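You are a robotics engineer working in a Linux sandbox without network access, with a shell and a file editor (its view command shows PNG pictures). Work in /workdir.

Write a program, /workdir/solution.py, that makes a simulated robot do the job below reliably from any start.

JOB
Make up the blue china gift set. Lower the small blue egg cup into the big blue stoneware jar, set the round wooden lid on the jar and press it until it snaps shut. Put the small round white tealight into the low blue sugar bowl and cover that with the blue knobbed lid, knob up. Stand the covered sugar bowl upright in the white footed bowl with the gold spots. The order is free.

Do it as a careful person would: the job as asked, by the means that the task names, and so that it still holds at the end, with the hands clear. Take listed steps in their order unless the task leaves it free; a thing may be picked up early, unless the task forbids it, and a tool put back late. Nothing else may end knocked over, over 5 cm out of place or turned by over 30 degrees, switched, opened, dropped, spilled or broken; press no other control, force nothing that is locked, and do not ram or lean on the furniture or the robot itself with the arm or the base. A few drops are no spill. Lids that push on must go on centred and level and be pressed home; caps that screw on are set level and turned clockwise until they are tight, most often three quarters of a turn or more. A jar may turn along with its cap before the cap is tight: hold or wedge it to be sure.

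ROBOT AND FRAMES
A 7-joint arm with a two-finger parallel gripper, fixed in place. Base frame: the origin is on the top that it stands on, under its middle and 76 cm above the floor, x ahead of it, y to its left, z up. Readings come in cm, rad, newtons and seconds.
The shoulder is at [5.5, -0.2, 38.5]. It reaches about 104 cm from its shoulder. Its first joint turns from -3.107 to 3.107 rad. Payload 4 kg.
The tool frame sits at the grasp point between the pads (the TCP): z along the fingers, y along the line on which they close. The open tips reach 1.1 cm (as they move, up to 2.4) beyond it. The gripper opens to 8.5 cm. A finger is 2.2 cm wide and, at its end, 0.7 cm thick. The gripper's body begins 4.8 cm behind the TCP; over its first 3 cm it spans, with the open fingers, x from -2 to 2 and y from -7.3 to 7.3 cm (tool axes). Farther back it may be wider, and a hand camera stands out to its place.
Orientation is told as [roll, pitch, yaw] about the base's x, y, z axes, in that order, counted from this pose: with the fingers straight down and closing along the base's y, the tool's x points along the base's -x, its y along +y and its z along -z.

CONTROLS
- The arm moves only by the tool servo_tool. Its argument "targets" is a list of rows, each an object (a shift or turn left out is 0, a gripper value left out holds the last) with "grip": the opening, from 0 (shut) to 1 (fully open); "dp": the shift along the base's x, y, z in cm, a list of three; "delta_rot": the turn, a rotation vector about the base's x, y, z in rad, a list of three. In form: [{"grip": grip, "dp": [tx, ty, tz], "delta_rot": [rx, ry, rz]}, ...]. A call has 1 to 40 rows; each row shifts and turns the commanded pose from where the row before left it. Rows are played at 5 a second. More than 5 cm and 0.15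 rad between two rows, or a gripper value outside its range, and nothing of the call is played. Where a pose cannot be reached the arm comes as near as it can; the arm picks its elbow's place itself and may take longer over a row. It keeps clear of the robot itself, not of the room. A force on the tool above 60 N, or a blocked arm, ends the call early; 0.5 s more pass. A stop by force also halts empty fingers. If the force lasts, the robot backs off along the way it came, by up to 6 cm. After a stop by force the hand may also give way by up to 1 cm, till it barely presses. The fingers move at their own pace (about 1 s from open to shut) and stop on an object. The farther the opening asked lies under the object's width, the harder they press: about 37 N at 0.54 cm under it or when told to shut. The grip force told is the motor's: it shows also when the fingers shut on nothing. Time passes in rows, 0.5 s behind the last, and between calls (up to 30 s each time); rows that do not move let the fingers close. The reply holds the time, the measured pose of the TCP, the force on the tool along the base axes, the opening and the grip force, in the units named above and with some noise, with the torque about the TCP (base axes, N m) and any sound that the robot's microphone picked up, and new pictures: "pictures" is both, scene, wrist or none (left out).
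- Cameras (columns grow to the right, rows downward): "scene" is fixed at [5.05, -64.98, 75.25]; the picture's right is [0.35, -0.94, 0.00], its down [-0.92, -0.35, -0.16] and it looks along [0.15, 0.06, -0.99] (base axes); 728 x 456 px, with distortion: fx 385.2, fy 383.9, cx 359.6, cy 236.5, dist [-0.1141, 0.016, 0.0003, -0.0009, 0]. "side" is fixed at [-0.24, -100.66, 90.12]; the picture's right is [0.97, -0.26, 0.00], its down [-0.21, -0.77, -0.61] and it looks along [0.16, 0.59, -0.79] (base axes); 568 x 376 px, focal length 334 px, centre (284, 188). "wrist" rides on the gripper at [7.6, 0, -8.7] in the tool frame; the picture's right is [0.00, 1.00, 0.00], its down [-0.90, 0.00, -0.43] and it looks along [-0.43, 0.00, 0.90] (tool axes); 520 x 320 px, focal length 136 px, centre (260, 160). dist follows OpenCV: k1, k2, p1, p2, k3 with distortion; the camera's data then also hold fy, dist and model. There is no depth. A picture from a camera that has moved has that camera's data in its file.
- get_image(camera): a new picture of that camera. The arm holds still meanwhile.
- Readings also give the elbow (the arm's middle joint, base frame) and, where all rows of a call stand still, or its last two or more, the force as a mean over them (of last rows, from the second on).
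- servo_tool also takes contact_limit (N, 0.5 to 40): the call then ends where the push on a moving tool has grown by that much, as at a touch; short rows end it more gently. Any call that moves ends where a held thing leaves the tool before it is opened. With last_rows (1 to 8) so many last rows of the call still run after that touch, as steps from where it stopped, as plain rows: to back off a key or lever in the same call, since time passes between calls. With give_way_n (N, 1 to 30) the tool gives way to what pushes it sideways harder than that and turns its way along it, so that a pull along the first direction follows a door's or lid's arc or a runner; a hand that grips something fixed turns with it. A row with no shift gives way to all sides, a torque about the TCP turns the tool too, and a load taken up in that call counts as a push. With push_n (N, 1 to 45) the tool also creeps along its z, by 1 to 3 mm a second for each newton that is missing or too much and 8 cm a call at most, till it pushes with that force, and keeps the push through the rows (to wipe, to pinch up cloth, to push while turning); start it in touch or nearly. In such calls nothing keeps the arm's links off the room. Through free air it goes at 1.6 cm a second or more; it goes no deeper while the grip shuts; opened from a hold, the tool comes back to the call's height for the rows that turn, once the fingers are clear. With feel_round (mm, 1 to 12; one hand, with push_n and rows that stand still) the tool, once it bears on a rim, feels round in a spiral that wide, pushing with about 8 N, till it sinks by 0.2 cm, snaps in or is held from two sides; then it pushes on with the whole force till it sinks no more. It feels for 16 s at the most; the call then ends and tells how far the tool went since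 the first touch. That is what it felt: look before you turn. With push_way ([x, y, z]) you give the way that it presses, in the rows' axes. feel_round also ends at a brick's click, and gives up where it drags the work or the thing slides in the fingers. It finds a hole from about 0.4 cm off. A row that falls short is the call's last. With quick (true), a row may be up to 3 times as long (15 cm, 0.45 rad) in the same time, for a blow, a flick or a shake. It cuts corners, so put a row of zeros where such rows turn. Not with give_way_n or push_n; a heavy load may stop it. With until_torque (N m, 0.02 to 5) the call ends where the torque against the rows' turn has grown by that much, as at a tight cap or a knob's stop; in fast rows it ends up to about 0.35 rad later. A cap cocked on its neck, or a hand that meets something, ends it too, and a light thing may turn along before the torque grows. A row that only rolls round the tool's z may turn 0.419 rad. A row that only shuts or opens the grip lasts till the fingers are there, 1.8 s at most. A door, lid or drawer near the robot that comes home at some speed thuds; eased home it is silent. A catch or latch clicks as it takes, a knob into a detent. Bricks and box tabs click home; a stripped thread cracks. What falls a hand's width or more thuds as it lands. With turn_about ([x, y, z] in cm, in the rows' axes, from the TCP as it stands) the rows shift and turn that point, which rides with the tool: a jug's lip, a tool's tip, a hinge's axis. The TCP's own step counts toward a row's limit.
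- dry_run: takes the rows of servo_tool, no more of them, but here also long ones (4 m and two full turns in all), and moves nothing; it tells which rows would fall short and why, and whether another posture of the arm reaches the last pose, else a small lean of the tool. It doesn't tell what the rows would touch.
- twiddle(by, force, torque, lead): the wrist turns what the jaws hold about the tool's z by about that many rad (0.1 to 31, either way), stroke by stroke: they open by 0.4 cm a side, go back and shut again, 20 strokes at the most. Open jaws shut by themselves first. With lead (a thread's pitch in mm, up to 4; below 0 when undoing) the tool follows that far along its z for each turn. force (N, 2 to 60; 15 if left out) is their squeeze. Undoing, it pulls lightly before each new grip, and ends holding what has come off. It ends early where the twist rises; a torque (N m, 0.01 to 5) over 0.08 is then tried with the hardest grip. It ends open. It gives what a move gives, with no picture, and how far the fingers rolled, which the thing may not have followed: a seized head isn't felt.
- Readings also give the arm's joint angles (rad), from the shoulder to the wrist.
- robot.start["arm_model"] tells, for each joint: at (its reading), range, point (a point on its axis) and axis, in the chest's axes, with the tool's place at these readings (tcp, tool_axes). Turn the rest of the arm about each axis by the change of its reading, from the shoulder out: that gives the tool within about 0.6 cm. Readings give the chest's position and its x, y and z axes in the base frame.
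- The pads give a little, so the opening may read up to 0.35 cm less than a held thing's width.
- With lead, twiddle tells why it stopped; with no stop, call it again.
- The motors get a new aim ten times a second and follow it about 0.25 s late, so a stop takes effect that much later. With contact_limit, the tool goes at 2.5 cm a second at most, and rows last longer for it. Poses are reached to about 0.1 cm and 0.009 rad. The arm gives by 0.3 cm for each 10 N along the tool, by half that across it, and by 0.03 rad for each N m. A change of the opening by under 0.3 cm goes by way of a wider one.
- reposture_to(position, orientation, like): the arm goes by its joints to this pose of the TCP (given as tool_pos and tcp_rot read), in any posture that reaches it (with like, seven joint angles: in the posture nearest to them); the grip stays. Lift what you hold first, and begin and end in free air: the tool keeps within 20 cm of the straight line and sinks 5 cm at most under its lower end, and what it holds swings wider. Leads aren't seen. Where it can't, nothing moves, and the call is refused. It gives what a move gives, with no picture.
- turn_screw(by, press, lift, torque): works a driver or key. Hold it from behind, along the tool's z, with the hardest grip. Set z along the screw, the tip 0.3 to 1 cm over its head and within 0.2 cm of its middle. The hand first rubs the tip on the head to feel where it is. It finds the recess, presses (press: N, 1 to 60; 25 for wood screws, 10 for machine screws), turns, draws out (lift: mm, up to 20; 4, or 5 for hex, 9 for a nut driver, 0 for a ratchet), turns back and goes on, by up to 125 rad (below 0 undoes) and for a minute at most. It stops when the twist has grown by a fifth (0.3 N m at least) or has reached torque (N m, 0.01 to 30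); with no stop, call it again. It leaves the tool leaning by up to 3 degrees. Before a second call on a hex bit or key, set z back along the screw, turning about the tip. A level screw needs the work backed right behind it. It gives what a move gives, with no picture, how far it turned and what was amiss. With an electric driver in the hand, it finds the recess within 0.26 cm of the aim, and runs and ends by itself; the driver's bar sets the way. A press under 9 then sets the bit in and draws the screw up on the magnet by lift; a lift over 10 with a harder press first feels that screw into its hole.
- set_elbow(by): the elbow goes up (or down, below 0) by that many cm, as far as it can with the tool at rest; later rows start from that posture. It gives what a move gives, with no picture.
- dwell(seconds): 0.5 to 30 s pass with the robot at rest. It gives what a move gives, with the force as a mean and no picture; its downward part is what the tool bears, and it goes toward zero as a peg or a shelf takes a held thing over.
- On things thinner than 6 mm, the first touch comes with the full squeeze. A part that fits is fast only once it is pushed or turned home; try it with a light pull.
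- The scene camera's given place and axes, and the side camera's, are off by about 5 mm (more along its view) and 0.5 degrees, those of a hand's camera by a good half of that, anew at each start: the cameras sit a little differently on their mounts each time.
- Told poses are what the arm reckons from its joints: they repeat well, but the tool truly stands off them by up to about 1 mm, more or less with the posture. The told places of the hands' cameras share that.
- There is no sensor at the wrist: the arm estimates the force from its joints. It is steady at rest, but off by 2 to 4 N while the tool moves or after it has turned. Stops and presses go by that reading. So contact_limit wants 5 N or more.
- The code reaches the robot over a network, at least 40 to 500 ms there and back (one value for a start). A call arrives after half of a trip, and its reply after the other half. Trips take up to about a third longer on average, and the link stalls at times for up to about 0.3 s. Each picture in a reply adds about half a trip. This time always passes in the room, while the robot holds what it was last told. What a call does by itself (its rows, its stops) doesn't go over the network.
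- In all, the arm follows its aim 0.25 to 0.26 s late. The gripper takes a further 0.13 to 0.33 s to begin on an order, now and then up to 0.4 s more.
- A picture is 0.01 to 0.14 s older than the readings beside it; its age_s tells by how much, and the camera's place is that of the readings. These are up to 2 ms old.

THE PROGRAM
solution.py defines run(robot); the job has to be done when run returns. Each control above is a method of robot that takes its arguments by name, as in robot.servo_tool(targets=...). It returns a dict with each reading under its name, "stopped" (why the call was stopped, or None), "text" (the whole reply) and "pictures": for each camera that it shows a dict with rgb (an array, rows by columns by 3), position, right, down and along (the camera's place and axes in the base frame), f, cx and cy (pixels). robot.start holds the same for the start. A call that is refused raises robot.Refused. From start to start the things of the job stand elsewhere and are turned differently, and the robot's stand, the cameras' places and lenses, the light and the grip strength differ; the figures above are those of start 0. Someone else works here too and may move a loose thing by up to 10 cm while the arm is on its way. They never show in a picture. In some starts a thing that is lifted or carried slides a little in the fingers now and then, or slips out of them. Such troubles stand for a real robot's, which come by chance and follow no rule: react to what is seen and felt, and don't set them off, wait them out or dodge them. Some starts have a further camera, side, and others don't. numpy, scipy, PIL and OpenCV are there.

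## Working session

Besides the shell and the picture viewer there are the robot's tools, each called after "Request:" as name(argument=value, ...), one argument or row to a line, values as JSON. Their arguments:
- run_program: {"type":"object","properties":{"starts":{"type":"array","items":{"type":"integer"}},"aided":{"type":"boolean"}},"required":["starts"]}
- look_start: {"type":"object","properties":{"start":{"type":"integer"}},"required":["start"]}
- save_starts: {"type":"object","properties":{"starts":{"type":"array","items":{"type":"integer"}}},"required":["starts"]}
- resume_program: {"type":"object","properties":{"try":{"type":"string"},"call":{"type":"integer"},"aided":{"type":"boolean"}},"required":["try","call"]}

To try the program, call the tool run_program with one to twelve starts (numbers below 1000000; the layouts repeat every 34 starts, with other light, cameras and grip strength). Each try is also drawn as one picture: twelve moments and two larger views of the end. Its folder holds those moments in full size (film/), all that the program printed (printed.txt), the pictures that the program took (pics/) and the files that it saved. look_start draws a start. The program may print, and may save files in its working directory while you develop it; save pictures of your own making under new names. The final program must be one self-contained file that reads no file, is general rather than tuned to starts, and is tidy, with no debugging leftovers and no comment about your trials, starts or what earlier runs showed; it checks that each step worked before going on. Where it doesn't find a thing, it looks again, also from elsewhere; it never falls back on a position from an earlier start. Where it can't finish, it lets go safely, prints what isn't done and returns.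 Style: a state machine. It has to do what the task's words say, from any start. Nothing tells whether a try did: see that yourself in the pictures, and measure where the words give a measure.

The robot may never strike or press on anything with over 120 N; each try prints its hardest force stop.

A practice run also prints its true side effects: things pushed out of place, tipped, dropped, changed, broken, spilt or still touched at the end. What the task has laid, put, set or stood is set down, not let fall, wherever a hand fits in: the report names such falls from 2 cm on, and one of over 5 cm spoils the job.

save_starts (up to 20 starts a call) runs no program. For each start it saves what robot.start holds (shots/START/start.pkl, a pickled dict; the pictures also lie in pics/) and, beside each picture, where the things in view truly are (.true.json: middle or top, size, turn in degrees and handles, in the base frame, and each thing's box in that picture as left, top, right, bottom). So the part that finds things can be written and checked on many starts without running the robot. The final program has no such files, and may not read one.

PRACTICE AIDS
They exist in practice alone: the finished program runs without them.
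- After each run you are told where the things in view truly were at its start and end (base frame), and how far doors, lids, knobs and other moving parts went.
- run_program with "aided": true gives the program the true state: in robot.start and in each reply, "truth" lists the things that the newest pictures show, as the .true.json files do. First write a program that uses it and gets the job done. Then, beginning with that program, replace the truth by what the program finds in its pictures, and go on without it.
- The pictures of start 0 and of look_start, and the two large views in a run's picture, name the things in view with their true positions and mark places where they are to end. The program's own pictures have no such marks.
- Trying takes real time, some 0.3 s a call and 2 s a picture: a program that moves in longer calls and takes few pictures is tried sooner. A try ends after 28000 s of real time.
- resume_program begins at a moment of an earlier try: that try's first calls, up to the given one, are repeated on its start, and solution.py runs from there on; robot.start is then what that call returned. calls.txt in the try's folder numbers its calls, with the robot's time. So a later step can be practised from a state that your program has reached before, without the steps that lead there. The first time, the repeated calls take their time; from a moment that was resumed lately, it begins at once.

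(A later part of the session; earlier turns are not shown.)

```bash
cd /workdir && cat src/d_fit.py src/e_room.py src/f_arm.py
```

```text
def robust_step(J, miss, moved, spread):
    """Least squares that disregards outliers; each unknown is held to 0 within its spread."""
    step = np.zeros(J.shape[1])
    for tolerance in (4, 2, 1, 0.7, 0.5, 0.5):
        weight = 1 / (1 + ((miss - J @ step) / tolerance) ** 2 / 2) ** 2
        step = np.linalg.solve(J.T * weight @ J + np.diag(spread ** -2.0),
                               J.T * weight @ miss - moved / spread ** 2)
    return step


STANDING = np.array([3, 3, 1e-3, 1e-4, 1e-4, 1e-4])  # leeway of a fit: shifts and turns
LOOSE = np.array([1, 1, 0.4, 0.15, 0.15, 0.15])


def fit(shape, pose, views, others, leeway=STANDING, width=1.0):
    """Draws a pose onto the edges in the views."""
    moved = np.zeros(7)
    leeway = np.append(leeway, 1.5 if shape.outside == "white" else 0.05)  # glare swells white things
    for shrink in (1, 0.7, 0.5, 0.3, 0.2):
        found = [view.contours(shape, pose, width * shrink, others) for view in views]
        points, normals, miss = map(np.concatenate, zip(*found))
        middle = shape.middle(pose)
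        J = np.column_stack([normals, np.cross(points - middle, normals), np.ones(len(miss))])
        step = robust_step(J, miss, moved, leeway)
        moved += step
        axis = turn(step[3:6]) @ pose.axis
        pose = Pose(middle + step[:3] - axis * shape.waist, axis)
    return pose


def calibrate(views, poses):
    """The mounting error of the wrist camera that makes its views of the things agree."""
    spread = np.array([0.4] * 3 + [0.007] * 3 + [3] * 2 * len(poses))
    moved = np.zeros(len(spread))
    for width in (1.0, 0.7, 0.5, 0.3, 0.3):
        now = {shape: Pose(pose.at + [*shift, 0], pose.axis)
               for (shape, pose), shift in zip(poses.items(), moved[6:].reshape(-1, 2))}
        blocks, misses = [], []
        for view in views:
            view.mount(moved[:6])
            for k, (shape, pose) in enumerate(now.items()):
                points, normals, miss = view.contours(shape, pose, width, now)
                J = np.zeros((len(miss), len(spread)))
                J[:, :3] = -normals @ view.tool[1]
                J[:, 3:6] = -np.cross(points - view.eye, normals) @ view.tool[1]
                J[:, 6 + 2 * k:8 + 2 * k] = normals[:, :2]
                blocks.append(J)
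                misses.append(miss)
        moved += robust_step(np.vstack(blocks), np.concatenate(misses), moved, spread)
    return moved[:6]


def coarse_match(shape, at, axis, views):
    """How like the thing the views are at each of many places, from 0 to 1."""
    total, weight = np.zeros(len(at)), np.full(len(at), 0.2)
    for view in views:
        likeness, seen = np.hstack([view.match(shape, part, axis, 0.8, {})
                                    for part in np.array_split(at, len(at) // 4000 + 1)])
        total += ramp(seen, 0.3, 0.9) * likeness
        weight += ramp(seen, 0.3, 0.9)
    return total / weight


def merit(shape, pose, views, others):
    """How well colours and edges of the views bear out the pose: about 1 at best."""
    total, weight = 0, 0.15
    for view in views:
        (likeness,), (seen,) = view.match(shape, pose.at[None], pose.axis, 0.35, others)
        if seen > 0.25:
            _, _, miss = view.contours(shape, pose, 0.5, others)
            swell = np.clip(np.median(np.append(miss, 0)), 0, 0.8 if shape.outside == "white" else 0.2)
            support = np.exp(-((miss - swell) / 0.8) ** 2).sum() / (len(miss) + 2)
            total += ramp(seen, 0.25, 0.8) * likeness * max(support - 0.1, 0) / 0.7
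            weight += ramp(seen, 0.25, 0.8)
    return total / weight


def best_fit(shape, pose, views, others):
    """Merit and pose of the best fit near a pose. One that is off the table may also tilt."""
    if abs(pose.at[2]) < 0.01 and pose.axis[2] > 0.9999:
        fits = [Pose(fit(shape, pose, views, others).at * FLAT, UP)]
    else:
        shifts = np.vstack([np.zeros(3), np.eye(3), -np.eye(3)]) * 0.6
        fits = [fit(shape, Pose(pose.at + shift, pose.axis), views, others, LOOSE, 0.7)
                for shift in shifts]
    return max(((merit(shape, found, views, others), found) for found in fits), key=lambda f: f[0])


def peaks(at, scores, count):
    """The best few places that lie apart from one another."""
    scores = scores.copy()
    while count and scores.max(initial=0) > 0.1:
        best = scores.argmax()
        yield best
        scores[norm(at - at[best]) < 3] = 0
        count -= 1


# ---------------------------------------------------------------- the room

PLATE = np.array([(-9, -13), (12, 21)]), 10.5  # the robot's stand: corners and top of its plate
POST = np.array([-5.5, 16.5, 0]), 2.5, 200     # and middle, radius and top of its post
TALLEST = 17                                   # height taken for what could not be seen round
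SURE = 0.4                                     # merit from which a thing counts as seen


def disc(radius):
    x = np.arange(-int(radius), int(radius) + 1)
    return np.uint8(np.hypot(x[:, None], x) <= radius)


class Room:
    """What the cameras have shown: the things' poses, and a height map of all else."""

    HALF = 115  # the map has cells of 1 cm, this many to each side of the robot

    def __init__(self):
        cells = np.arange(-self.HALF, self.HALF + 1.0)
        self.ground = np.stack(np.meshgrid(cells, cells, [0.0], indexing="ij"), -1)[:, :, 0]
        self.poses = {}
        self.clutter = np.full(self.ground.shape[:2], float(TALLEST))
        self.table = np.ones(self.clutter.shape, bool)
        self.distance = None  # from the clutter, in space
        self.edge = None      # of the table: a point on it and the direction out over it

    def besides(self, *shapes):
        return {shape: pose for shape, pose in self.poses.items() if shape not in shapes}

    def seat(self, shape):
        holder, height = SEATS[shape]
        at, axis = self.poses[holder]
        return Pose(at + height * axis, axis)

    def lookup(self, chart, points):
        cells = np.clip(np.rint(points[..., :2]).astype(int) + self.HALF, 0, 2 * self.HALF)
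        return chart[cells[..., 0], cells[..., 1]]

    def chart(self, views):
        """Carves the height map: space is free where bare table is seen through it."""
        bare, seen = np.zeros((2, TALLEST + 3, *self.clutter.shape))
        for view in views:
            table = view.bare_table()
            for z in range(len(bare)):
                pixels = view.project(self.ground + UP * z)
                bare[z] += view.read(table, pixels)
                seen[z] += view.read(view.clear, pixels)
        free = bare >= np.maximum(1, 0.25 * seen)
        free = free[:-2] & free[1:-1] & free[2:]
        free[-1] = True
        heights = free.argmax(0).astype(float)
        for shape, pose in self.poses.items():
            middle, radius, _ = shape.column(pose)
            heights[norm((self.ground - middle) * FLAT) < radius + 1.2] = 0
        self.find_edge(ndimage.binary_opening(heights == 0, disc(3)), views)
        point, out = self.edge
        self.table = (self.ground - point) @ out < -1
        self.clutter = cv2.dilate(ndimage.grey_opening(heights * self.table, 4), disc(1))
        (x0, y0), (x1, y1) = PLATE[0] + self.HALF
        self.clutter[x0:x1 + 1, y0:y1 + 1] = PLATE[1]
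        self.distance = ndimage.distance_transform_edt(
            np.arange(TALLEST + 6) >= self.clutter[..., None])

    def heights(self, margin, *without):
        """The height map with the things on it, all widened by the margin."""
        heights = cv2.dilate(self.clutter, disc(margin))
        for shape, pose in self.besides(*without).items():
            middle, radius, top = shape.column(pose)
            under = norm((self.ground - middle) * FLAT) < radius + margin
            heights[under] = np.maximum(heights[under], top)
        return heights

    def crowding(self, points, *without):
        """A cost for each set of points that grows as they come near anything."""
        cells = np.moveaxis(points + self.HALF * FLAT, -1, 0)
        near = ramp(ndimage.map_coordinates(self.distance, cells, order=1, mode="nearest"), 3, 0)
        cost = 3 * (near ** 2).max(-1) + 20 * (near ** 2).mean(-1)
        columns = [shape.column(pose) for shape, pose in self.besides(*without).items()]
        for middle, radius, top in columns + [POST]:
            gap = np.maximum(norm((points - middle) * FLAT) - radius, points[..., 2] - top)
            cost += 2 * np.maximum(1.5 - gap.min(-1), 0) ** 2
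        return cost

    def route(self, start, goal, radius, reachable, *without):
        """A way over the table that keeps to low ground, as points about 1 cm apart."""
        inland = cv2.erode(np.uint8(self.table), disc(radius + 1))
        toll = (1 + 0.4 * self.heights(radius, *without) + 3 * (1 - inland)
                + 20 * ~(self.table & reachable)).ravel()
        side = len(self.ground)
        links = sparse.diags([(toll[k:] + toll[:-k]) * length for k, length in
                              ((1, 1), (side - 1, 1.41), (side, 1), (side + 1, 1.41))],
                             (1, side - 1, side, side + 1), format="csr")
        first, last = self.lookup(np.arange(side ** 2).reshape(side, side), np.array([start, goal]))
        _, onward = dijkstra(links, False, last, return_predecessors=True)
        cells = [first]
        while cells[-1] != last:
            cells.append(onward[cells[-1]])
        way = self.ground.reshape(-1, 3)[cells]
        way = ndimage.gaussian_filter1d(way, 2, axis=0, mode="nearest")
        return np.vstack([start * FLAT, way[1:-1], goal * FLAT])

    def free_spot(self, near, radius, *without):
        """The nearest place on the table with that much room, or else with the most."""
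        room = ndimage.distance_transform_edt(self.table & (self.heights(0, *without) < 0.5))
        cost = norm(self.ground - near * FLAT) + 20 * np.maximum(radius - room, 0)
        return self.ground.reshape(-1, 3)[cost.argmin()]

    def find_edge(self, bare, views):
        """Takes the longest straight border of the bare table near the things for its edge."""
        centre = np.mean([pose.at for pose in self.poses.values()], 0) * FLAT
        reach = (self.ground[bare & (norm(self.ground - centre) < 45)] - centre) @ compass(180).T
        limit = np.percentile(reach, 99, axis=0)
        best = (np.abs(reach - limit) < 1.5).sum(0).argmax()
        self.edge = centre + compass(180)[best] * (limit[best] + 1), compass(180)[best]
        self.fit_edge(centre, [view for view in views if view.tool is not None], 30)

    def fit_edge(self, near, views, length):
        point, out = self.edge
        point = near * FLAT + out * ((point - near) @ out)
        for width in (3, 2, 1, 0.5):
            along = np.cross(UP, out)
            points = point + np.linspace(-length, length, 80)[:, None] * along
            found = [view.edges(points, np.tile(out, (80, 1)), width, self.poses) for view in views]
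            points, normals, miss = map(np.concatenate, zip(*found))
            J = (normals @ out)[:, None] * np.vander((points - point) @ along, 2)
            slant, shift = robust_step(J, miss, np.zeros(2), np.array([0.05, 2]))
            point, out = point + shift * out, unit(out - slant * along)
        self.edge = point, out

    def confirm(self, shape, views):
        """Whether the thing is seen about where it was taken to be; if so, refines its pose."""
        score, pose = best_fit(shape, self.poses[shape], views, self.besides(shape))
        if score > SURE:
            self.put(shape, pose)
        return score > SURE

    def in_view(self, shape, views):
        """The largest share of the thing's outline that one of the views should show."""
        at, axis = self.poses[shape]
        return max(view.match(shape, at[None], axis, 0.35, self.besides(shape))[1][0]
                   * (norm(at - view.eye) < 45) for view in views)

    def candidates(self, shape, views, near=None, tumbled=False):
        """Rough poses at which the views look like the thing, the likeliest first."""
        ground = self.ground[norm(self.ground) < 105 if near is None
                             else norm(self.ground - near * FLAT) < 15]
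        axes, levels = [UP], [ground]
        if tumbled:
            axes = [UP * math.cos(tilt) + spoke * math.sin(tilt)
                    for tilt in np.linspace(0, math.pi, 9)
                    for spoke in compass(1 + int(15 * math.sin(tilt)))]
            raised = ground[self.lookup(self.heights(2, shape), ground) > 0]
            levels += [raised + UP * z for z in (1.5, 3)]
        if shape in SEATS and SEATS[shape][0] in self.poses:
            levels.append(self.seat(shape).at + self.ground[norm(self.ground) < 3.5])
        places, found = np.vstack(levels), []
        for axis in axes:
            lowest = min(shape.surface(Pose(np.zeros(3), axis))[:, 2].min(), 0)
            middles = places + UP * (axis[2] * shape.waist - lowest)
            votes = sum(view.vote(shape, middles) for view in views)
            middles = middles[votes > 0]
            if len(middles):
                scores = coarse_match(shape, middles - axis * shape.waist, axis, views)
                found += [(scores[i], Pose(middles[i] - axis * shape.waist, axis))
                          for i in peaks(middles, scores, 2 if tumbled else 5)]
        return sorted(found, key=lambda f: -f[0])[:24]

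    def search(self, shape, views, near=None, tumbled=False):
        """Whether the thing is seen, anywhere or near a place; if so, notes its pose."""
        others = self.besides(shape)
        rough = self.candidates(shape, views, near)
        if tumbled:
            rough += self.candidates(shape, views, near, True)
        best, found = SURE, None
        for _, pose in rough:
            score, pose = best_fit(shape, pose, views, others)
            score *= 1 if pose.at[2] == 0 else 0.88
            if score > best and not self.taken(shape, pose):
                best, found = score, pose
        if found is not None:
            self.put(shape, found)
        return found is not None

    def taken(self, shape, pose):
        """Whether another thing of the same colour is known to be there."""
        return any(norm(shape.middle(pose) - other.middle(place)) < 0.7 * other.radius
                   for other, place in self.besides(shape, SEATS.get(shape, [None])[0]).items()
                   if other.outside == shape.outside and other.radius >= shape.radius - 1)

    def missing(self, shape, views):
        """Whether the views should show the thing where it was taken to be, but don't."""
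        return (self.in_view(shape, views) > 0.35
                and merit(shape, self.poses[shape], views, self.besides(shape)) < SURE / 3)

    def follow_up(self, views, *without):
        """Notes the new places of things that have been moved about on the table."""
        for shape, pose in self.besides(*without).items():
            if pose.at[2] == 0 and self.in_view(shape, views) > 0.7 and self.missing(shape, views):
                self.search(shape, views, pose.at)

    def put(self, shape, pose):
        """Notes a thing's new pose; what is in it or on it goes along."""
        for rider in SEATS:
            if SEATS[rider][0] is shape and self.at_seat(rider):
                at, axis = self.poses[rider]
                self.put(rider, Pose(at + pose.at - self.poses[shape].at, axis))
        self.poses[shape] = pose

    def at_seat(self, shape):
        """Whether the thing is in or on its holder at all, however askew."""
        holder = SEATS[shape][0]
        if shape not in self.poses or holder not in self.poses:
            return False
        off = shape.middle(self.poses[shape]) - shape.middle(self.seat(shape))
        return norm(off[:2]) < 0.8 * holder.mouth and abs(off[2]) < 2.5

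    def misfit(self, shape):
        """How far a thing is off its seat: sideways, in height, and in tilt."""
        pose, seat = self.poses[shape], self.seat(shape)
        off = pose.at - seat.at
        return norm(np.cross(off, seat.axis)), off @ seat.axis, between(pose.axis, seat.axis)

    def stack(self, shape):
        """The thing and all that it rests in or on, the lowest first."""
        below = self.stack(SEATS[shape][0]) if shape in SEATS and self.at_seat(shape) else []
        return below + [shape]


# ---------------------------------------------------------------- the arm

HAND = 30.95                    # from the wrist's middle to the TCP
UPPER_ARM, FOREARM = 42.1, 31.4
NEAREST, FARTHEST = 26.2, 72.2  # of the wrist from the shoulder
CAMERA = np.array([7.6, 0, -8.7])
FULL_GAP = 8.5


class Mishap(Exception):
    """A step did not go as it should."""


def hand_points(gap):
    """Points on the outside of the hand and wrist, in tool axes."""
    t, g = tip_reach(gap), gap / 2
    fingers = np.array([(1.1, g, t), (1.1, g + 0.7, t), (0.8, g + 1.4, t - 1.5),
                        (1.9, g + 1, t - 4.2), (1.4, g + 3, t - 4.6), (1.4, g / 2 + 4.9, t - 7),
                        (1.4, 6.7, t - 9.2), (2, 0, -4.8)])
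    half = np.vstack([fingers, fingers * [-1, 1, 1], (-5, 1.8, -8), (-5, 1.8, -12),
                      (6.5, 2.2, -8), (9.7, 2.2, -8), (9.7, 2.2, -11.5)])
    wrist = [compass(8) * r - UP * z for r, z in ((3.9, 8), (4.8, 14), (4.8, 20), (4.8, 26), (5.5, 32))]
    return np.vstack([half, half * [1, -1, 1], *wrist])


class Chain:
    """The arm's joints, from the model that the robot tells."""

    def __init__(self, start):
        model = start["arm_model"]
        chest, axes = np.array(start["chest position"]), np.array(start["chest axes"])
        self.at, self.range = np.array(model["at"]), np.array(model["range"])
        self.points = np.array(model["point"]) @ axes + chest
        self.axes = np.array(model["axis"]) @ axes
        self.tcp = np.array(model["tcp"]) @ axes + chest
        self.tool = Rotation.from_matrix((np.array(model["tool_axes"]) @ axes).T).as_matrix()
        self.shoulder = np.append(self.points[0, :2], self.points[1, 2])

    def forward(self, joints):
        R, shift = np.eye(3), np.zeros(3)
        points, axes = np.empty((2, 7, 3))
        for i in range(7):
            points[i], axes[i] = R @ self.points[i] + shift, R @ self.axes[i]
            R = R @ turn(self.axes[i] * (joints[i] - self.at[i]))
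            shift = points[i] - R @ self.points[i]
        return R @ self.tcp + shift, R @ self.tool, points, axes

    def solve(self, p, R, joints):
        """Joint angles for a pose, sought from the given ones, and how far they are from a limit."""
        middle, half = self.range.mean(1), np.ptp(self.range, axis=1) / 2
        for ease in [0.15] * 50 + [0] * 6:
            at, axes_now, points, axes = self.forward(joints)
            miss = np.append((p - at) / 30, rotvec(R @ axes_now.T))
            J = np.vstack([np.cross(axes, at - points).T / 30, axes.T])
            inverse = J.T @ np.linalg.inv(J @ J.T + 1e-3 * np.eye(6))
            wish = -2 * ((joints - middle) / half) ** 7
            wish[2] -= 0.3 * joints[2]
            step = inverse @ miss + ease * (np.eye(7) - inverse @ J) @ wish
            joints = np.clip(joints + step / max(1, np.abs(step).max() / 0.4), *self.range.T)
        return joints, (half - np.abs(joints - middle)).min() if norm(miss) < 0.01 else -1


class Arm:
    """Moves the tool. A pose of it is the TCP's place p and the tool's axes R."""

    def __init__(self, robot):
        self.robot = robot
        self.chain = Chain(robot.start)
        self.shoulder = self.chain.shoulder
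        self.note(robot.start)

    def note(self, reply):
        self.reply = reply
        self.p = np.array(reply["tool_pos"], float)
        self.R = Rotation.from_euler("xyz", reply["tcp_rot"]).as_matrix() @ TOOL_DOWN
        self.gap = float(np.clip(reply["finger_gap"], 0, FULL_GAP))
        self.force = np.array(reply["ft_force"], float)
        self.joints = np.array(reply["joint angles"], float)

    def wrist(self, p, R):
        return p - HAND * R[..., 2] - self.shoulder

    def posture(self, p, R):
        """With the elbow up: whether poses are in reach, and how far the hand is rolled."""
        wrist = self.wrist(p, R)
        span, ahead = norm(wrist), unit(wrist)
        cos = np.clip((span ** 2 + FOREARM ** 2 - UPPER_ARM ** 2) / (2 * span * FOREARM), -1, 1)[..., None]
        forearm = cos * ahead - np.sqrt(1 - cos ** 2) * unit(UP - ahead * ahead[..., 2:])
        x, y, z = np.einsum("...i,...ij->j...", forearm, R)
        roll = np.arctan2(y, x)
        return (span > NEAREST) & (span < FARTHEST) & (z > -0.35) & (np.abs(roll) < 2.65), roll

    def within_reach(self, p, R):
        """The place, drawn level toward or from the shoulder as far as the arm needs."""
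        wrist = self.wrist(p, R)
        least, most = np.sqrt(np.maximum(np.square([NEAREST, FARTHEST]) - wrist[2] ** 2, 0))
        return p + unit(wrist * FLAT) * (np.clip(norm(wrist[:2]), least, most) - norm(wrist[:2]))

    def attitude(self, p, R):
        """How a downward tool leans (two numbers) and is rolled, seen from the shoulder."""
        R = turn(-UP * bearing(p - self.shoulder)) @ R
        lean = align(-UP, R[:, 2])
        return rotvec(lean) + UP * bearing(lean.T @ R[:, 0])

    def axes(self, p, attitude):
        return (turn(UP * bearing(p - self.shoulder)) @ turn(attitude * FLAT)
                @ frame(-UP, toward(attitude[2])))

    def arc(self, p):
        """Points from the TCP to p that go round the shoulder."""
        a, b = (self.p - self.shoulder) * FLAT, (p - self.shoulder) * FLAT
        polar = np.linspace((bearing(a), norm(a)), (bearing(b), norm(b)), int(norm(b - a)) + 20)
        return self.shoulder * FLAT + toward(polar[:, 0]) * polar[:, 1:]

    def rows(self, path, step):
        """Rows of even pace along poses, from where the tool stands."""
        places = np.array([self.p] + [p for p, _ in path])
        turns = Rotation.from_matrix([self.R] + [R for _, R in path])
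        pace = np.maximum(norm(np.diff(places, axis=0)) / step,
                          (turns[1:] * turns[:-1].inv()).magnitude() / min(0.14, 0.03 + step / 20))
        time = np.append(0, np.cumsum(pace + 1e-6))
        ticks = np.linspace(0, time[-1], math.ceil(time[-1]) + 1)
        places = np.column_stack([np.interp(ticks, time, x) for x in places.T])
        turns = Slerp(time, turns)(ticks)
        return [{"dp": dp.tolist(), "delta_rot": dr.tolist()} for dp, dr in
                zip(np.diff(places, axis=0), (turns[1:] * turns[:-1].inv()).as_rotvec())]

    def follow(self, path, step=3.5, gap=None, **options):
        """Whether the tool went along the poses without being stopped."""
        rows = self.rows(path, step)
        if gap is not None:
            rows[0]["grip"] = gap / FULL_GAP
        for first in range(0, len(rows), 40):
            self.note(self.robot.servo_tool(targets=rows[first:first + 40], **options))
            if self.reply["stopped"]:
                return False
        return True

    def move(self, p, R=None, step=1.5, gap=None):
        """A straight move through free air."""
        path = [(p, self.R if R is None else R)]
        if not self.follow(path, step, gap) and "left the tool" in self.reply["stopped"]:
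            self.follow(path, step, gap)
        if norm(self.p - p) > 1.5:
            raise Mishap("the arm did not get where it was sent")

    def creep(self, p, R=None, step=0.5, slack=0.0, limit=6):
        """Feels its way toward p and gives how far short of it something stopped it, or None.

        The force reading is noisy, so a stop sooner than slack before p is tried again."""
        path = [(p, self.R if R is None else R)]
        for _ in range(8):
            before = self.p
            if self.follow(path, step, contact_limit=limit):
                if norm(self.p - p) > 1.5:
                    raise Mishap("the arm did not get where it was sent")
                return None
            if norm(self.p - p) < slack or norm(self.p - before) < 0.15:
                break
            step = min(step, 0.3)
        return norm(self.p - p)

    def grip(self, gap):
        self.note(self.robot.servo_tool(targets=[{"grip": min(gap / FULL_GAP, 1)}]))

    def reposture(self, p, R, joints):
        angles = Rotation.from_matrix(R @ TOOL_DOWN).as_euler("xyz")
        self.note(self.robot.reposture_to(position=p.tolist(), orientation=angles.tolist(),
                                          like=joints.tolist()))
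        if norm(self.p - p) > 2:
            raise Mishap("the arm did not take the new posture")
```

```bash
cd /workdir && sed -n 1,400p src/g_job.py
```

```text
# ---------------------------------------------------------------- the job

SPINS = np.array([turn(UP * angle) for angle in np.radians(np.arange(0, 360, 10))])
LEANS = np.radians([0, 5, -5, 9, -9, 14, -14, 20, -20, 28, -28, 36, -36, 45, 54])
RIGHTING_LEANS = np.radians(np.arange(-170, 181, 10))
MOST_LEAN = math.radians(56)
LOWERED = {TEALIGHT: 3.7, EGG_CUP: 7.3}  # how far the fingertips go down into the holder
LID_BEYOND_TIPS = 3.6                    # the middle of the wooden lid when it is pinched
TRIES = 7                                # for each thing
STEPS = {TEALIGHT: "the tealight is not in the sugar bowl",
         SUGAR_BOWL: "the sugar bowl does not stand upright in the footed bowl",
         KNOB_LID: "the knobbed lid does not sit on the sugar bowl",
         EGG_CUP: "the egg cup is not in the jar",
         WOODEN_LID: "the wooden lid is not pressed shut on the jar"}

Pinch = namedtuple("Pinch", "spot ahead hand joints")  # how the wooden lid is taken at the edge


class State(Enum):
    SURVEY = auto()    # find the things, the clutter and the table's edge
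    CHOOSE = auto()    # take up the first step that is not done
    FIND = auto()      # look again for a thing that is not where it was
    GRASP = auto()
    CARRY = auto()
    SET_DOWN = auto()
    STAND = auto()     # stand the held thing on a free spot of the table
    SLIDE = auto()     # the wooden lid is too wide to grasp: slide it over the table's edge,
    PINCH = auto()     # take it there from the side,
    LAY = auto()       # lay it on the jar,
    CENTRE = auto()    # push it to the middle
    PRESS = auto()     # and press it home
    CHECK = auto()
    RECOVER = auto()
    FINISH = auto()
    END = auto()


def leaning(angle):
    """Axes of a downward tool that leans about the line on which its fingers close."""
    return turn([0, -angle, 0]) @ frame(-UP, toward(0.0))


def side_pose(tip, ahead, hand, pitch, gap):
    """The pose of a tool that points ahead, pitch degrees down, with its lower fingertip at tip."""
    R = turn(np.cross(UP, ahead) * math.radians(pitch))
    return (tip - tip_reach(gap) * R @ ahead + gap / 2 * R @ UP,
            frame(R @ ahead, hand * np.cross(UP, ahead)))


class Job:
    def __init__(self, robot):
        self.robot, self.arm, self.room = robot, Arm(robot), Room()
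        self.fixed_cameras = [name for name in robot.start["pictures"] if name != "wrist"]
        self.mount = np.zeros(6)  # error of the wrist camera's told place
        self.thing = None         # what the present step is about
        self.held = None          # its pose in tool axes while it is in the hand
        self.grip = None
        self.approach = None
        self.way_back = []        # poses that lay the pinched lid on the table again
        self.pressed_home = False
        self.checked = False
        self.tries = Counter()
        self.visits = Counter()

    def run(self):
        state = State.SURVEY
        while state is not State.END:
            self.visits[state] += 1
            try:
                if self.visits[state] > 6:
                    raise Mishap("the step makes no headway")
                state = getattr(self, state.name.lower())()
            except (Mishap, self.robot.Refused) as trouble:
                print(f"{state.name.lower()}: {trouble}")
                if state is State.FINISH:
                    state = State.END
                else:
                    state = State.RECOVER if self.visits[State.RECOVER] < 4 else State.FINISH
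        undone = [text for thing, text in STEPS.items() if not self.done(thing)]
        print("Not done: " + "; ".join(undone) + "." if undone else "The gift set is made up.")

    def done(self, thing):
        room = self.room
        if thing is WOODEN_LID:
            return self.pressed_home
        if not room.at_seat(thing) or room.seat(thing).axis[2] < 0.8:
            return False
        aside, above, tilt = room.misfit(thing)
        if thing is SUGAR_BOWL:
            lenient = self.tries[thing] > 2 or self.tries[KNOB_LID] > 0
            return tilt < math.radians(9 if lenient else 5) or room.at_seat(KNOB_LID)
        if thing is KNOB_LID:
            return aside < 0.45 and above < 0.28 and tilt < math.radians(5)
        return True

    # ------------------------------------------------------------ looking

    def view(self, camera, picture):
        if camera != "wrist":
            return View(picture)
        arm = self.arm
        view = View(picture, (arm.p, arm.R))
        view.mount(self.mount)
        for hull in hand_hulls(arm.gap):
            view.cover(arm.p + hull @ arm.R.T)
        return view

    def look(self, camera="wrist"):
        self.keep_hold()
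        return self.view(camera, self.robot.get_image(camera=camera)["pictures"][camera])

    def vantage(self, eye, twists):
        """A downward pose with the camera near eye, and its cost."""
        arm, options = self.arm, []
        for twist in twists:
            for lean in np.radians(np.arange(0, 50, 5)):
                R = arm.axes(eye, np.array([0, -lean, twist]))
                wanted = eye - R @ CAMERA
                p = arm.within_reach(wanted, R)
                p += unit((p - POST[0]) * FLAT) * max(15 - norm((p - POST[0]) * FLAT), 0)
                turning = abs(twist - arm.attitude(arm.p, arm.R)[2])
                options.append((norm(p - wanted) + 8 * lean + 0.6 * turning, p, R))
        return min(options, key=lambda option: option[0])[1:]

    def look_round(self, point):
        """Three close views of a place: from above it and from two sides."""
        eye = point + 17 * UP
        p, R = self.vantage(eye, np.linspace(-2.4, 2.4, 13))
        self.travel(p, R)
        views = [self.look()]
        twist = self.arm.attitude(p, R)[2]
        for side in (-8, 8):
            self.travel(*self.vantage(eye + R @ [3, side, 0] * FLAT, [twist]))
            views.append(self.look())
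        return views

    def sweep(self, points, height):
        """Views from high over the points, with the hand turned to and fro."""
        views = []
        for point, twist in zip(points, cycle((1.9, 0, -1.9, 0))):
            out = (point - self.arm.shoulder) * FLAT
            p = self.arm.shoulder * FLAT + unit(out) * np.clip(norm(out), 35, 63) + height * UP
            self.travel(p, self.arm.axes(p, UP * twist), gap=0 if self.held is None else None)
            views.append(self.look())
        return views

    def wide_sweep(self, centre, radius):
        """Views from an arc round the robot that passes the centre."""
        angles = bearing(centre - self.arm.shoulder) + np.linspace(-1.2, 1.2, 6)
        return self.sweep(self.arm.shoulder + radius * toward(np.clip(angles, -2.1, 2.1)), 32)

    def locate(self, shape):
        """Looks for a thing where it was, where the fixed cameras suggest, and then all over."""
        room = self.room

        def seen_at(pose):
            middle = shape.middle(pose)
            views = self.look_round(middle + UP * shape.waist)
            room.follow_up(views, shape, self.thing)
            if not room.search(shape, views, middle, tumbled=shape in SEATS):
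                return False
            found = shape.middle(room.poses[shape])
            return norm(found - middle) < 5 or room.search(
                shape, self.look_round(found + UP * shape.waist), found, tumbled=shape in SEATS)

        if shape in room.poses and seen_at(room.poses[shape]):
            return
        centre = np.mean([pose.at for pose in room.poses.values()], 0)
        for radius in (40, 62):
            views = self.wide_sweep(centre, radius)
            views += [self.look(camera) for camera in self.fixed_cameras]
            hints = (room.candidates(shape, views)
                     + room.candidates(shape, views, tumbled=shape.outside == "blue"))
            hints = [hint for hint in hints if not room.taken(shape, hint[1])]
            places = np.array([shape.middle(pose) for _, pose in hints])
            if any(seen_at(hints[i][1]) for i in peaks(places, np.array([s for s, _ in hints]), 2)):
                return
        room.poses.pop(shape, None)
        self.tries[self.thing] += TRIES // 2
        raise Mishap(f"the {shape.name} is not to be seen")

    # ------------------------------------------------------------ moving

    def take_hold(self, pose):
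        arm = self.arm
        self.held = Pose((pose.at - arm.p) @ arm.R, pose.axis @ arm.R)
        self.keep_hold()

    def keep_hold(self):
        """Notes where the held thing now is, and makes sure that the fingers still have it."""
        arm = self.arm
        if self.held is None:
            return
        at, axis = arm.p + arm.R @ self.held.at, arm.R @ self.held.axis
        if arm.gap < max(0.15, self.grip.width - 1.2) or "left the tool" in (arm.reply["stopped"] or ""):
            self.held = None
            self.room.put(self.thing, Pose(at * FLAT, UP))
            raise Mishap(f"the {self.thing.name} is not in the fingers")
        self.room.put(self.thing, Pose(at, axis))

    def measure_held(self, views):
        if self.thing not in LOWERED and self.room.confirm(self.thing, views):
            self.take_hold(self.room.poses[self.thing])

    def let_go(self, gap):
        self.keep_hold()
        self.held = None
        self.arm.grip(gap)

    def load(self):
        """The held thing and what is in it."""
        return [shape for shape in self.room.poses
                if self.held is not None and self.thing in self.room.stack(shape)]

    def course(self, p, R, way, gap):
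        """Downward poses along the way that end over p and pass above everything.

        An empty hand keeps its height; a held thing stays as low as it can."""
        arm, empty = self.arm, self.held is None
        margin = 2.5 if empty else 1.5
        body, pivot = np.vstack([hand_points(arm.gap), hand_points(gap)]), np.zeros(3)
        if not empty:
            pivot = self.thing.middle(self.held)
            body = np.vstack([body, self.thing.surface(self.held), self.held.at])
        first, last = arm.attitude(arm.p, arm.R), arm.attitude(p, R)
        if abs(first[2]) > 2.5:
            first[2] = arm.joints[6] + wrap(first[2] - arm.joints[6])
        share = np.cumsum(ramp(norm(way - POST[0]), 14, 17) + 0.01)
        share = (share - share[0]) / (share[-1] - share[0])
        heights = self.room.heights(margin, *self.load())
        path, needs = [], []
        for point, part, z in zip(way, share, np.linspace(arm.p[2], p[2], len(way))):
            place = point
            for _ in range(3):
                axes = arm.axes(place, first + part * (last - first))
                place = point - axes @ pivot * FLAT + z * UP
            place = arm.within_reach(place, axes)
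            points = place * FLAT + body @ axes.T
            need = (self.room.lookup(heights, points) - points[:, 2]).max() + margin
            needs.append(max(need, z) if empty else need)
            path.append((place * FLAT, axes))
        needs[-1] = max(needs[-1], p[2])
        gone = np.append(0, np.cumsum(norm(np.diff(way, axis=0))))
        levels = (needs - 1.5 * np.maximum(np.abs(gone - gone[:, None]) - 1.5, 0)).max(1)
        return [(arm.within_reach(place + z * UP, axes), axes) for (place, axes), z in zip(path, levels)]

    def fly(self, path, gap=None):
        arrived = self.arm.follow(path, 3.5 if self.held is None else 2, gap)
        self.keep_hold()
        p, R = path[-1]
        if not arrived:
            raise Mishap("the arm was stopped on its way")
        if norm(self.arm.p - p) > 1.5 or norm(rotvec(self.arm.R @ R.T)) > 0.1:
            raise Mishap("the arm did not get where it was sent")

    def travel(self, p, R, gap=None):
        """Goes to a downward pose, or to as near above it as is safe."""
        arm = self.arm
        if self.held is None:
            way = arm.arc(p)
        else:
            pivot = self.thing.middle(self.held)
            way = np.linspace(arm.p + arm.R @ pivot, p + R @ pivot, int(norm(p - arm.p)) + 10) * FLAT
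        self.fly(self.course(p, R, way, arm.gap if gap is None else gap), gap)

    def low_course(self, p, R):
        """A course for the held thing that goes round what is tall."""
        arm, pivot = self.arm, self.thing.middle(self.held)
        start, goal = arm.p + arm.R @ pivot, p + R @ pivot
        out = norm((self.room.ground - arm.shoulder) * FLAT)
        most = max(70, *norm((np.array([start, goal]) - arm.shoulder) * FLAT) + 1)
        way = self.room.route(start, goal, max(self.thing.radius + 2, 5),
                              (out > NEAREST) & (out < most), *self.load())
        return self.course(p, R, way, arm.gap)

    def rate(self, p, R, gap, *without):
        """The cost of working at each of many poses, and the hand's roll there."""
        reached, roll = self.arm.posture(p, R)
        reached &= self.arm.posture(p + 4 * UP, R)[0] & self.arm.posture(p + 9 * UP, R)[0]
        points = p[:, None] + np.einsum("nij,kj->nki", R, hand_points(gap))
        lean = np.arccos(np.clip(-R[:, 2, 2], -1, 1))
        cost = (self.room.crowding(points, *without) + 2 * lean + 4 * lean ** 2
                + 10 * R[:, 2, 1] ** 2 + 0.03 * roll ** 2)
        return np.where(reached & (points[..., 2].min(1) > 0.1), cost, np.inf), roll

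    def placings(self, held, grip):
        """Poses of the tool that put the held thing in its place, with their costs and rolls."""
        thing, room = self.thing, self.room
        holder, seat = SEATS[thing][0], room.seat(thing)
        spins = align(UP, seat.axis) @ SPINS
        if thing in LOWERED:
            R = np.concatenate([spins @ leaning(lean) for lean in LEANS[:11]])
            p = holder.top(room.poses[holder]) + (LOWERED[thing] - tip_reach(grip.width)) * R[..., 2]
        else:
            R = spins @ align(held.axis, UP)
            p = seat.at - R @ held.at
        cost, roll = self.rate(p, R, grip.loose, thing, *room.stack(holder))
        coming = (seat.at - room.poses[thing].at) * FLAT
        cost += 1 - R[..., 0] @ coming / max(norm(coming), 10)  # the camera should see ahead
        if thing in LOWERED:
            cost += 10 * norm(R[..., 2] + seat.axis)
        return p, R, cost, roll

    def standings(self, held, grip, spot):
        """The same for standing it on a spot of the table, as nearly upright as the hand can."""
        level = align(held.axis, UP)
        excess = max(between(level[:, 2], -UP) - MOST_LEAN, 0)
        about = level[:, 1] * math.copysign(1, np.cross(level[:, 2], -UP) @ level[:, 1])
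        level = turn(about * excess) @ level
        lowest = (np.vstack([self.thing.surface(held), held.at]) @ level[2]).min()
        R = SPINS @ level
        p = (spot - R @ self.thing.middle(held)) * FLAT - lowest * UP
        p[:, 2] = np.maximum(p[:, 2], 0.2 - (hand_points(grip.width) @ level[2]).min())
        cost, roll = self.rate(p, R, grip.loose, self.thing)
        return p, R, cost + 12 * excess + 3 * (p[:, 2] + lowest), roll

    def best(self, p, R, cost, roll):
        """The cheapest of the rated poses, counting the turn from where the hand is."""
        cost = cost + 0.3 * np.abs(roll - self.arm.posture(self.arm.p, self.arm.R)[1])
        if not np.isfinite(cost.min()):
            raise Mishap("the place is out of reach")
        return p[cost.argmin()], R[cost.argmin()]

    def plan_grasp(self, fallen):
        """The grip and the pose of the tool that suit both taking the thing and putting it down."""
        thing, pose = self.thing, self.room.poses[self.thing]
        spot = self.room.free_spot(thing.middle(pose), thing.bound + 3, thing)
        roll_now = self.arm.posture(self.arm.p, self.arm.R)[1]
        options = []
        for grip in RIGHTING_GRIPS[thing] if fallen else [GRIPS[thing]]:
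            for lean, side in product(RIGHTING_LEANS if fallen else LEANS, {grip.offset, -grip.offset}):
                R = align(UP, pose.axis) @ SPINS @ leaning(lean)
                p = (pose.at + grip.height * pose.axis + side * R[..., 1]
                     - (tip_reach(grip.width) - grip.depth) * R[..., 2])
                tips = p[:, 2] + (R[:, 2] @ hand_points(grip.width).T).min(1)
                p[:, 2] += np.clip(0.3 - tips, 0, 0.7)
                cost, roll = self.rate(p, R, grip.wide, thing)
                cost += 0.1 * np.abs(roll - roll_now)
                if np.isfinite(cost.min()):
                    k = cost.argmin()
                    held = Pose((pose.at - p[k]) @ R[k], pose.axis @ R[k])
                    _, _, later, roll_later = (self.standings(held, grip, spot) if fallen
                                               else self.placings(held, grip))
                    cost += (later + 0.3 * np.abs(roll[:, None] - roll_later)).min(1)
                    options.append((cost.min(), grip, p[cost.argmin()], R[cost.argmin()]))
        options = [option for option in options if np.isfinite(option[0])]
        if not options:
            raise Mishap(f"the {thing.name} is out of reach")
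        return min(options, key=lambda option: option[0])[1:]

    def upright_hand(self, tips, line, gap, *without):
        """A pose with the fingertips at tips, pointing down, and the tool's x along a line."""
        R = np.array([turn(UP * bearing(way)) @ leaning(lean) for way in (line, -line) for lean in LEANS])
        p = tips - tip_reach(gap) * R[..., 2]
        return self.best(p, R, *self.rate(p, R, gap, *without))

    def point_down(self):
        """Rises clear of everything and takes the plain posture with the tool downward."""
        arm = self.arm
        arm.follow([(arm.within_reach(arm.p * FLAT + max(arm.p[2], 29) * UP, arm.R), arm.R)], 2)
        out = (arm.p - arm.shoulder) * FLAT
        p = arm.shoulder * FLAT + unit(out) * np.clip(norm(out), 38, 58) + 30 * UP
        R = arm.axes(p, np.zeros(3))
        arm.reposture(p, R, arm.chain.solve(p, R, np.array([bearing(out), 0.5, 0, 1.5, 0, 1.1, 0]))[0])

    # ------------------------------------------------------------ the states

    def survey(self):
        room = self.room
        if self.visits[State.SURVEY] == 1:
            first = [self.view(*item) for item in self.robot.start["pictures"].items()]
        else:
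            first = self.wide_sweep(self.arm.p, 50) + [self.look(name) for name in self.fixed_cameras]
        hints = [room.candidates(shape, first)[:1] for shape in THINGS if shape is not TEALIGHT]
        places = [pose.at for hint in hints for score, pose in hint if score > 0.3]
        if len(places) < 2:
            return State.SURVEY
        ends = max(product(places, places), key=lambda e: norm(e[0] - e[1]) + 0.01 * norm(e[1]))
        views = self.sweep(np.linspace(*ends, 8), 23)
        rough = {shape: pose for shape in THINGS if shape.outside != "white"
                 for score, pose in room.candidates(shape, views)[:1] if score > 0.3}
        if len(rough) < 2:
            return State.SURVEY
        self.mount = calibrate(views, rough)
        for view in views:
            view.mount(self.mount)
        if sum([room.search(shape, views) for shape in THINGS]) < 3:
            return State.SURVEY
        room.chart(views + first + [self.look(name) for name in self.fixed_cameras])
        return State.CHOOSE

    def choose(self):
        room = self.room
        self.visits.clear()
        order = list(STEPS)
        bowl = room.poses.get(SUGAR_BOWL)
        if bowl is not None and (bowl.axis[2] < 0.98 or norm((bowl.at - self.arm.shoulder) * FLAT) > 75):
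            order[:2] = SUGAR_BOWL, TEALIGHT
        first = {KNOB_LID: (TEALIGHT, SUGAR_BOWL), WOODEN_LID: (EGG_CUP,)}
```

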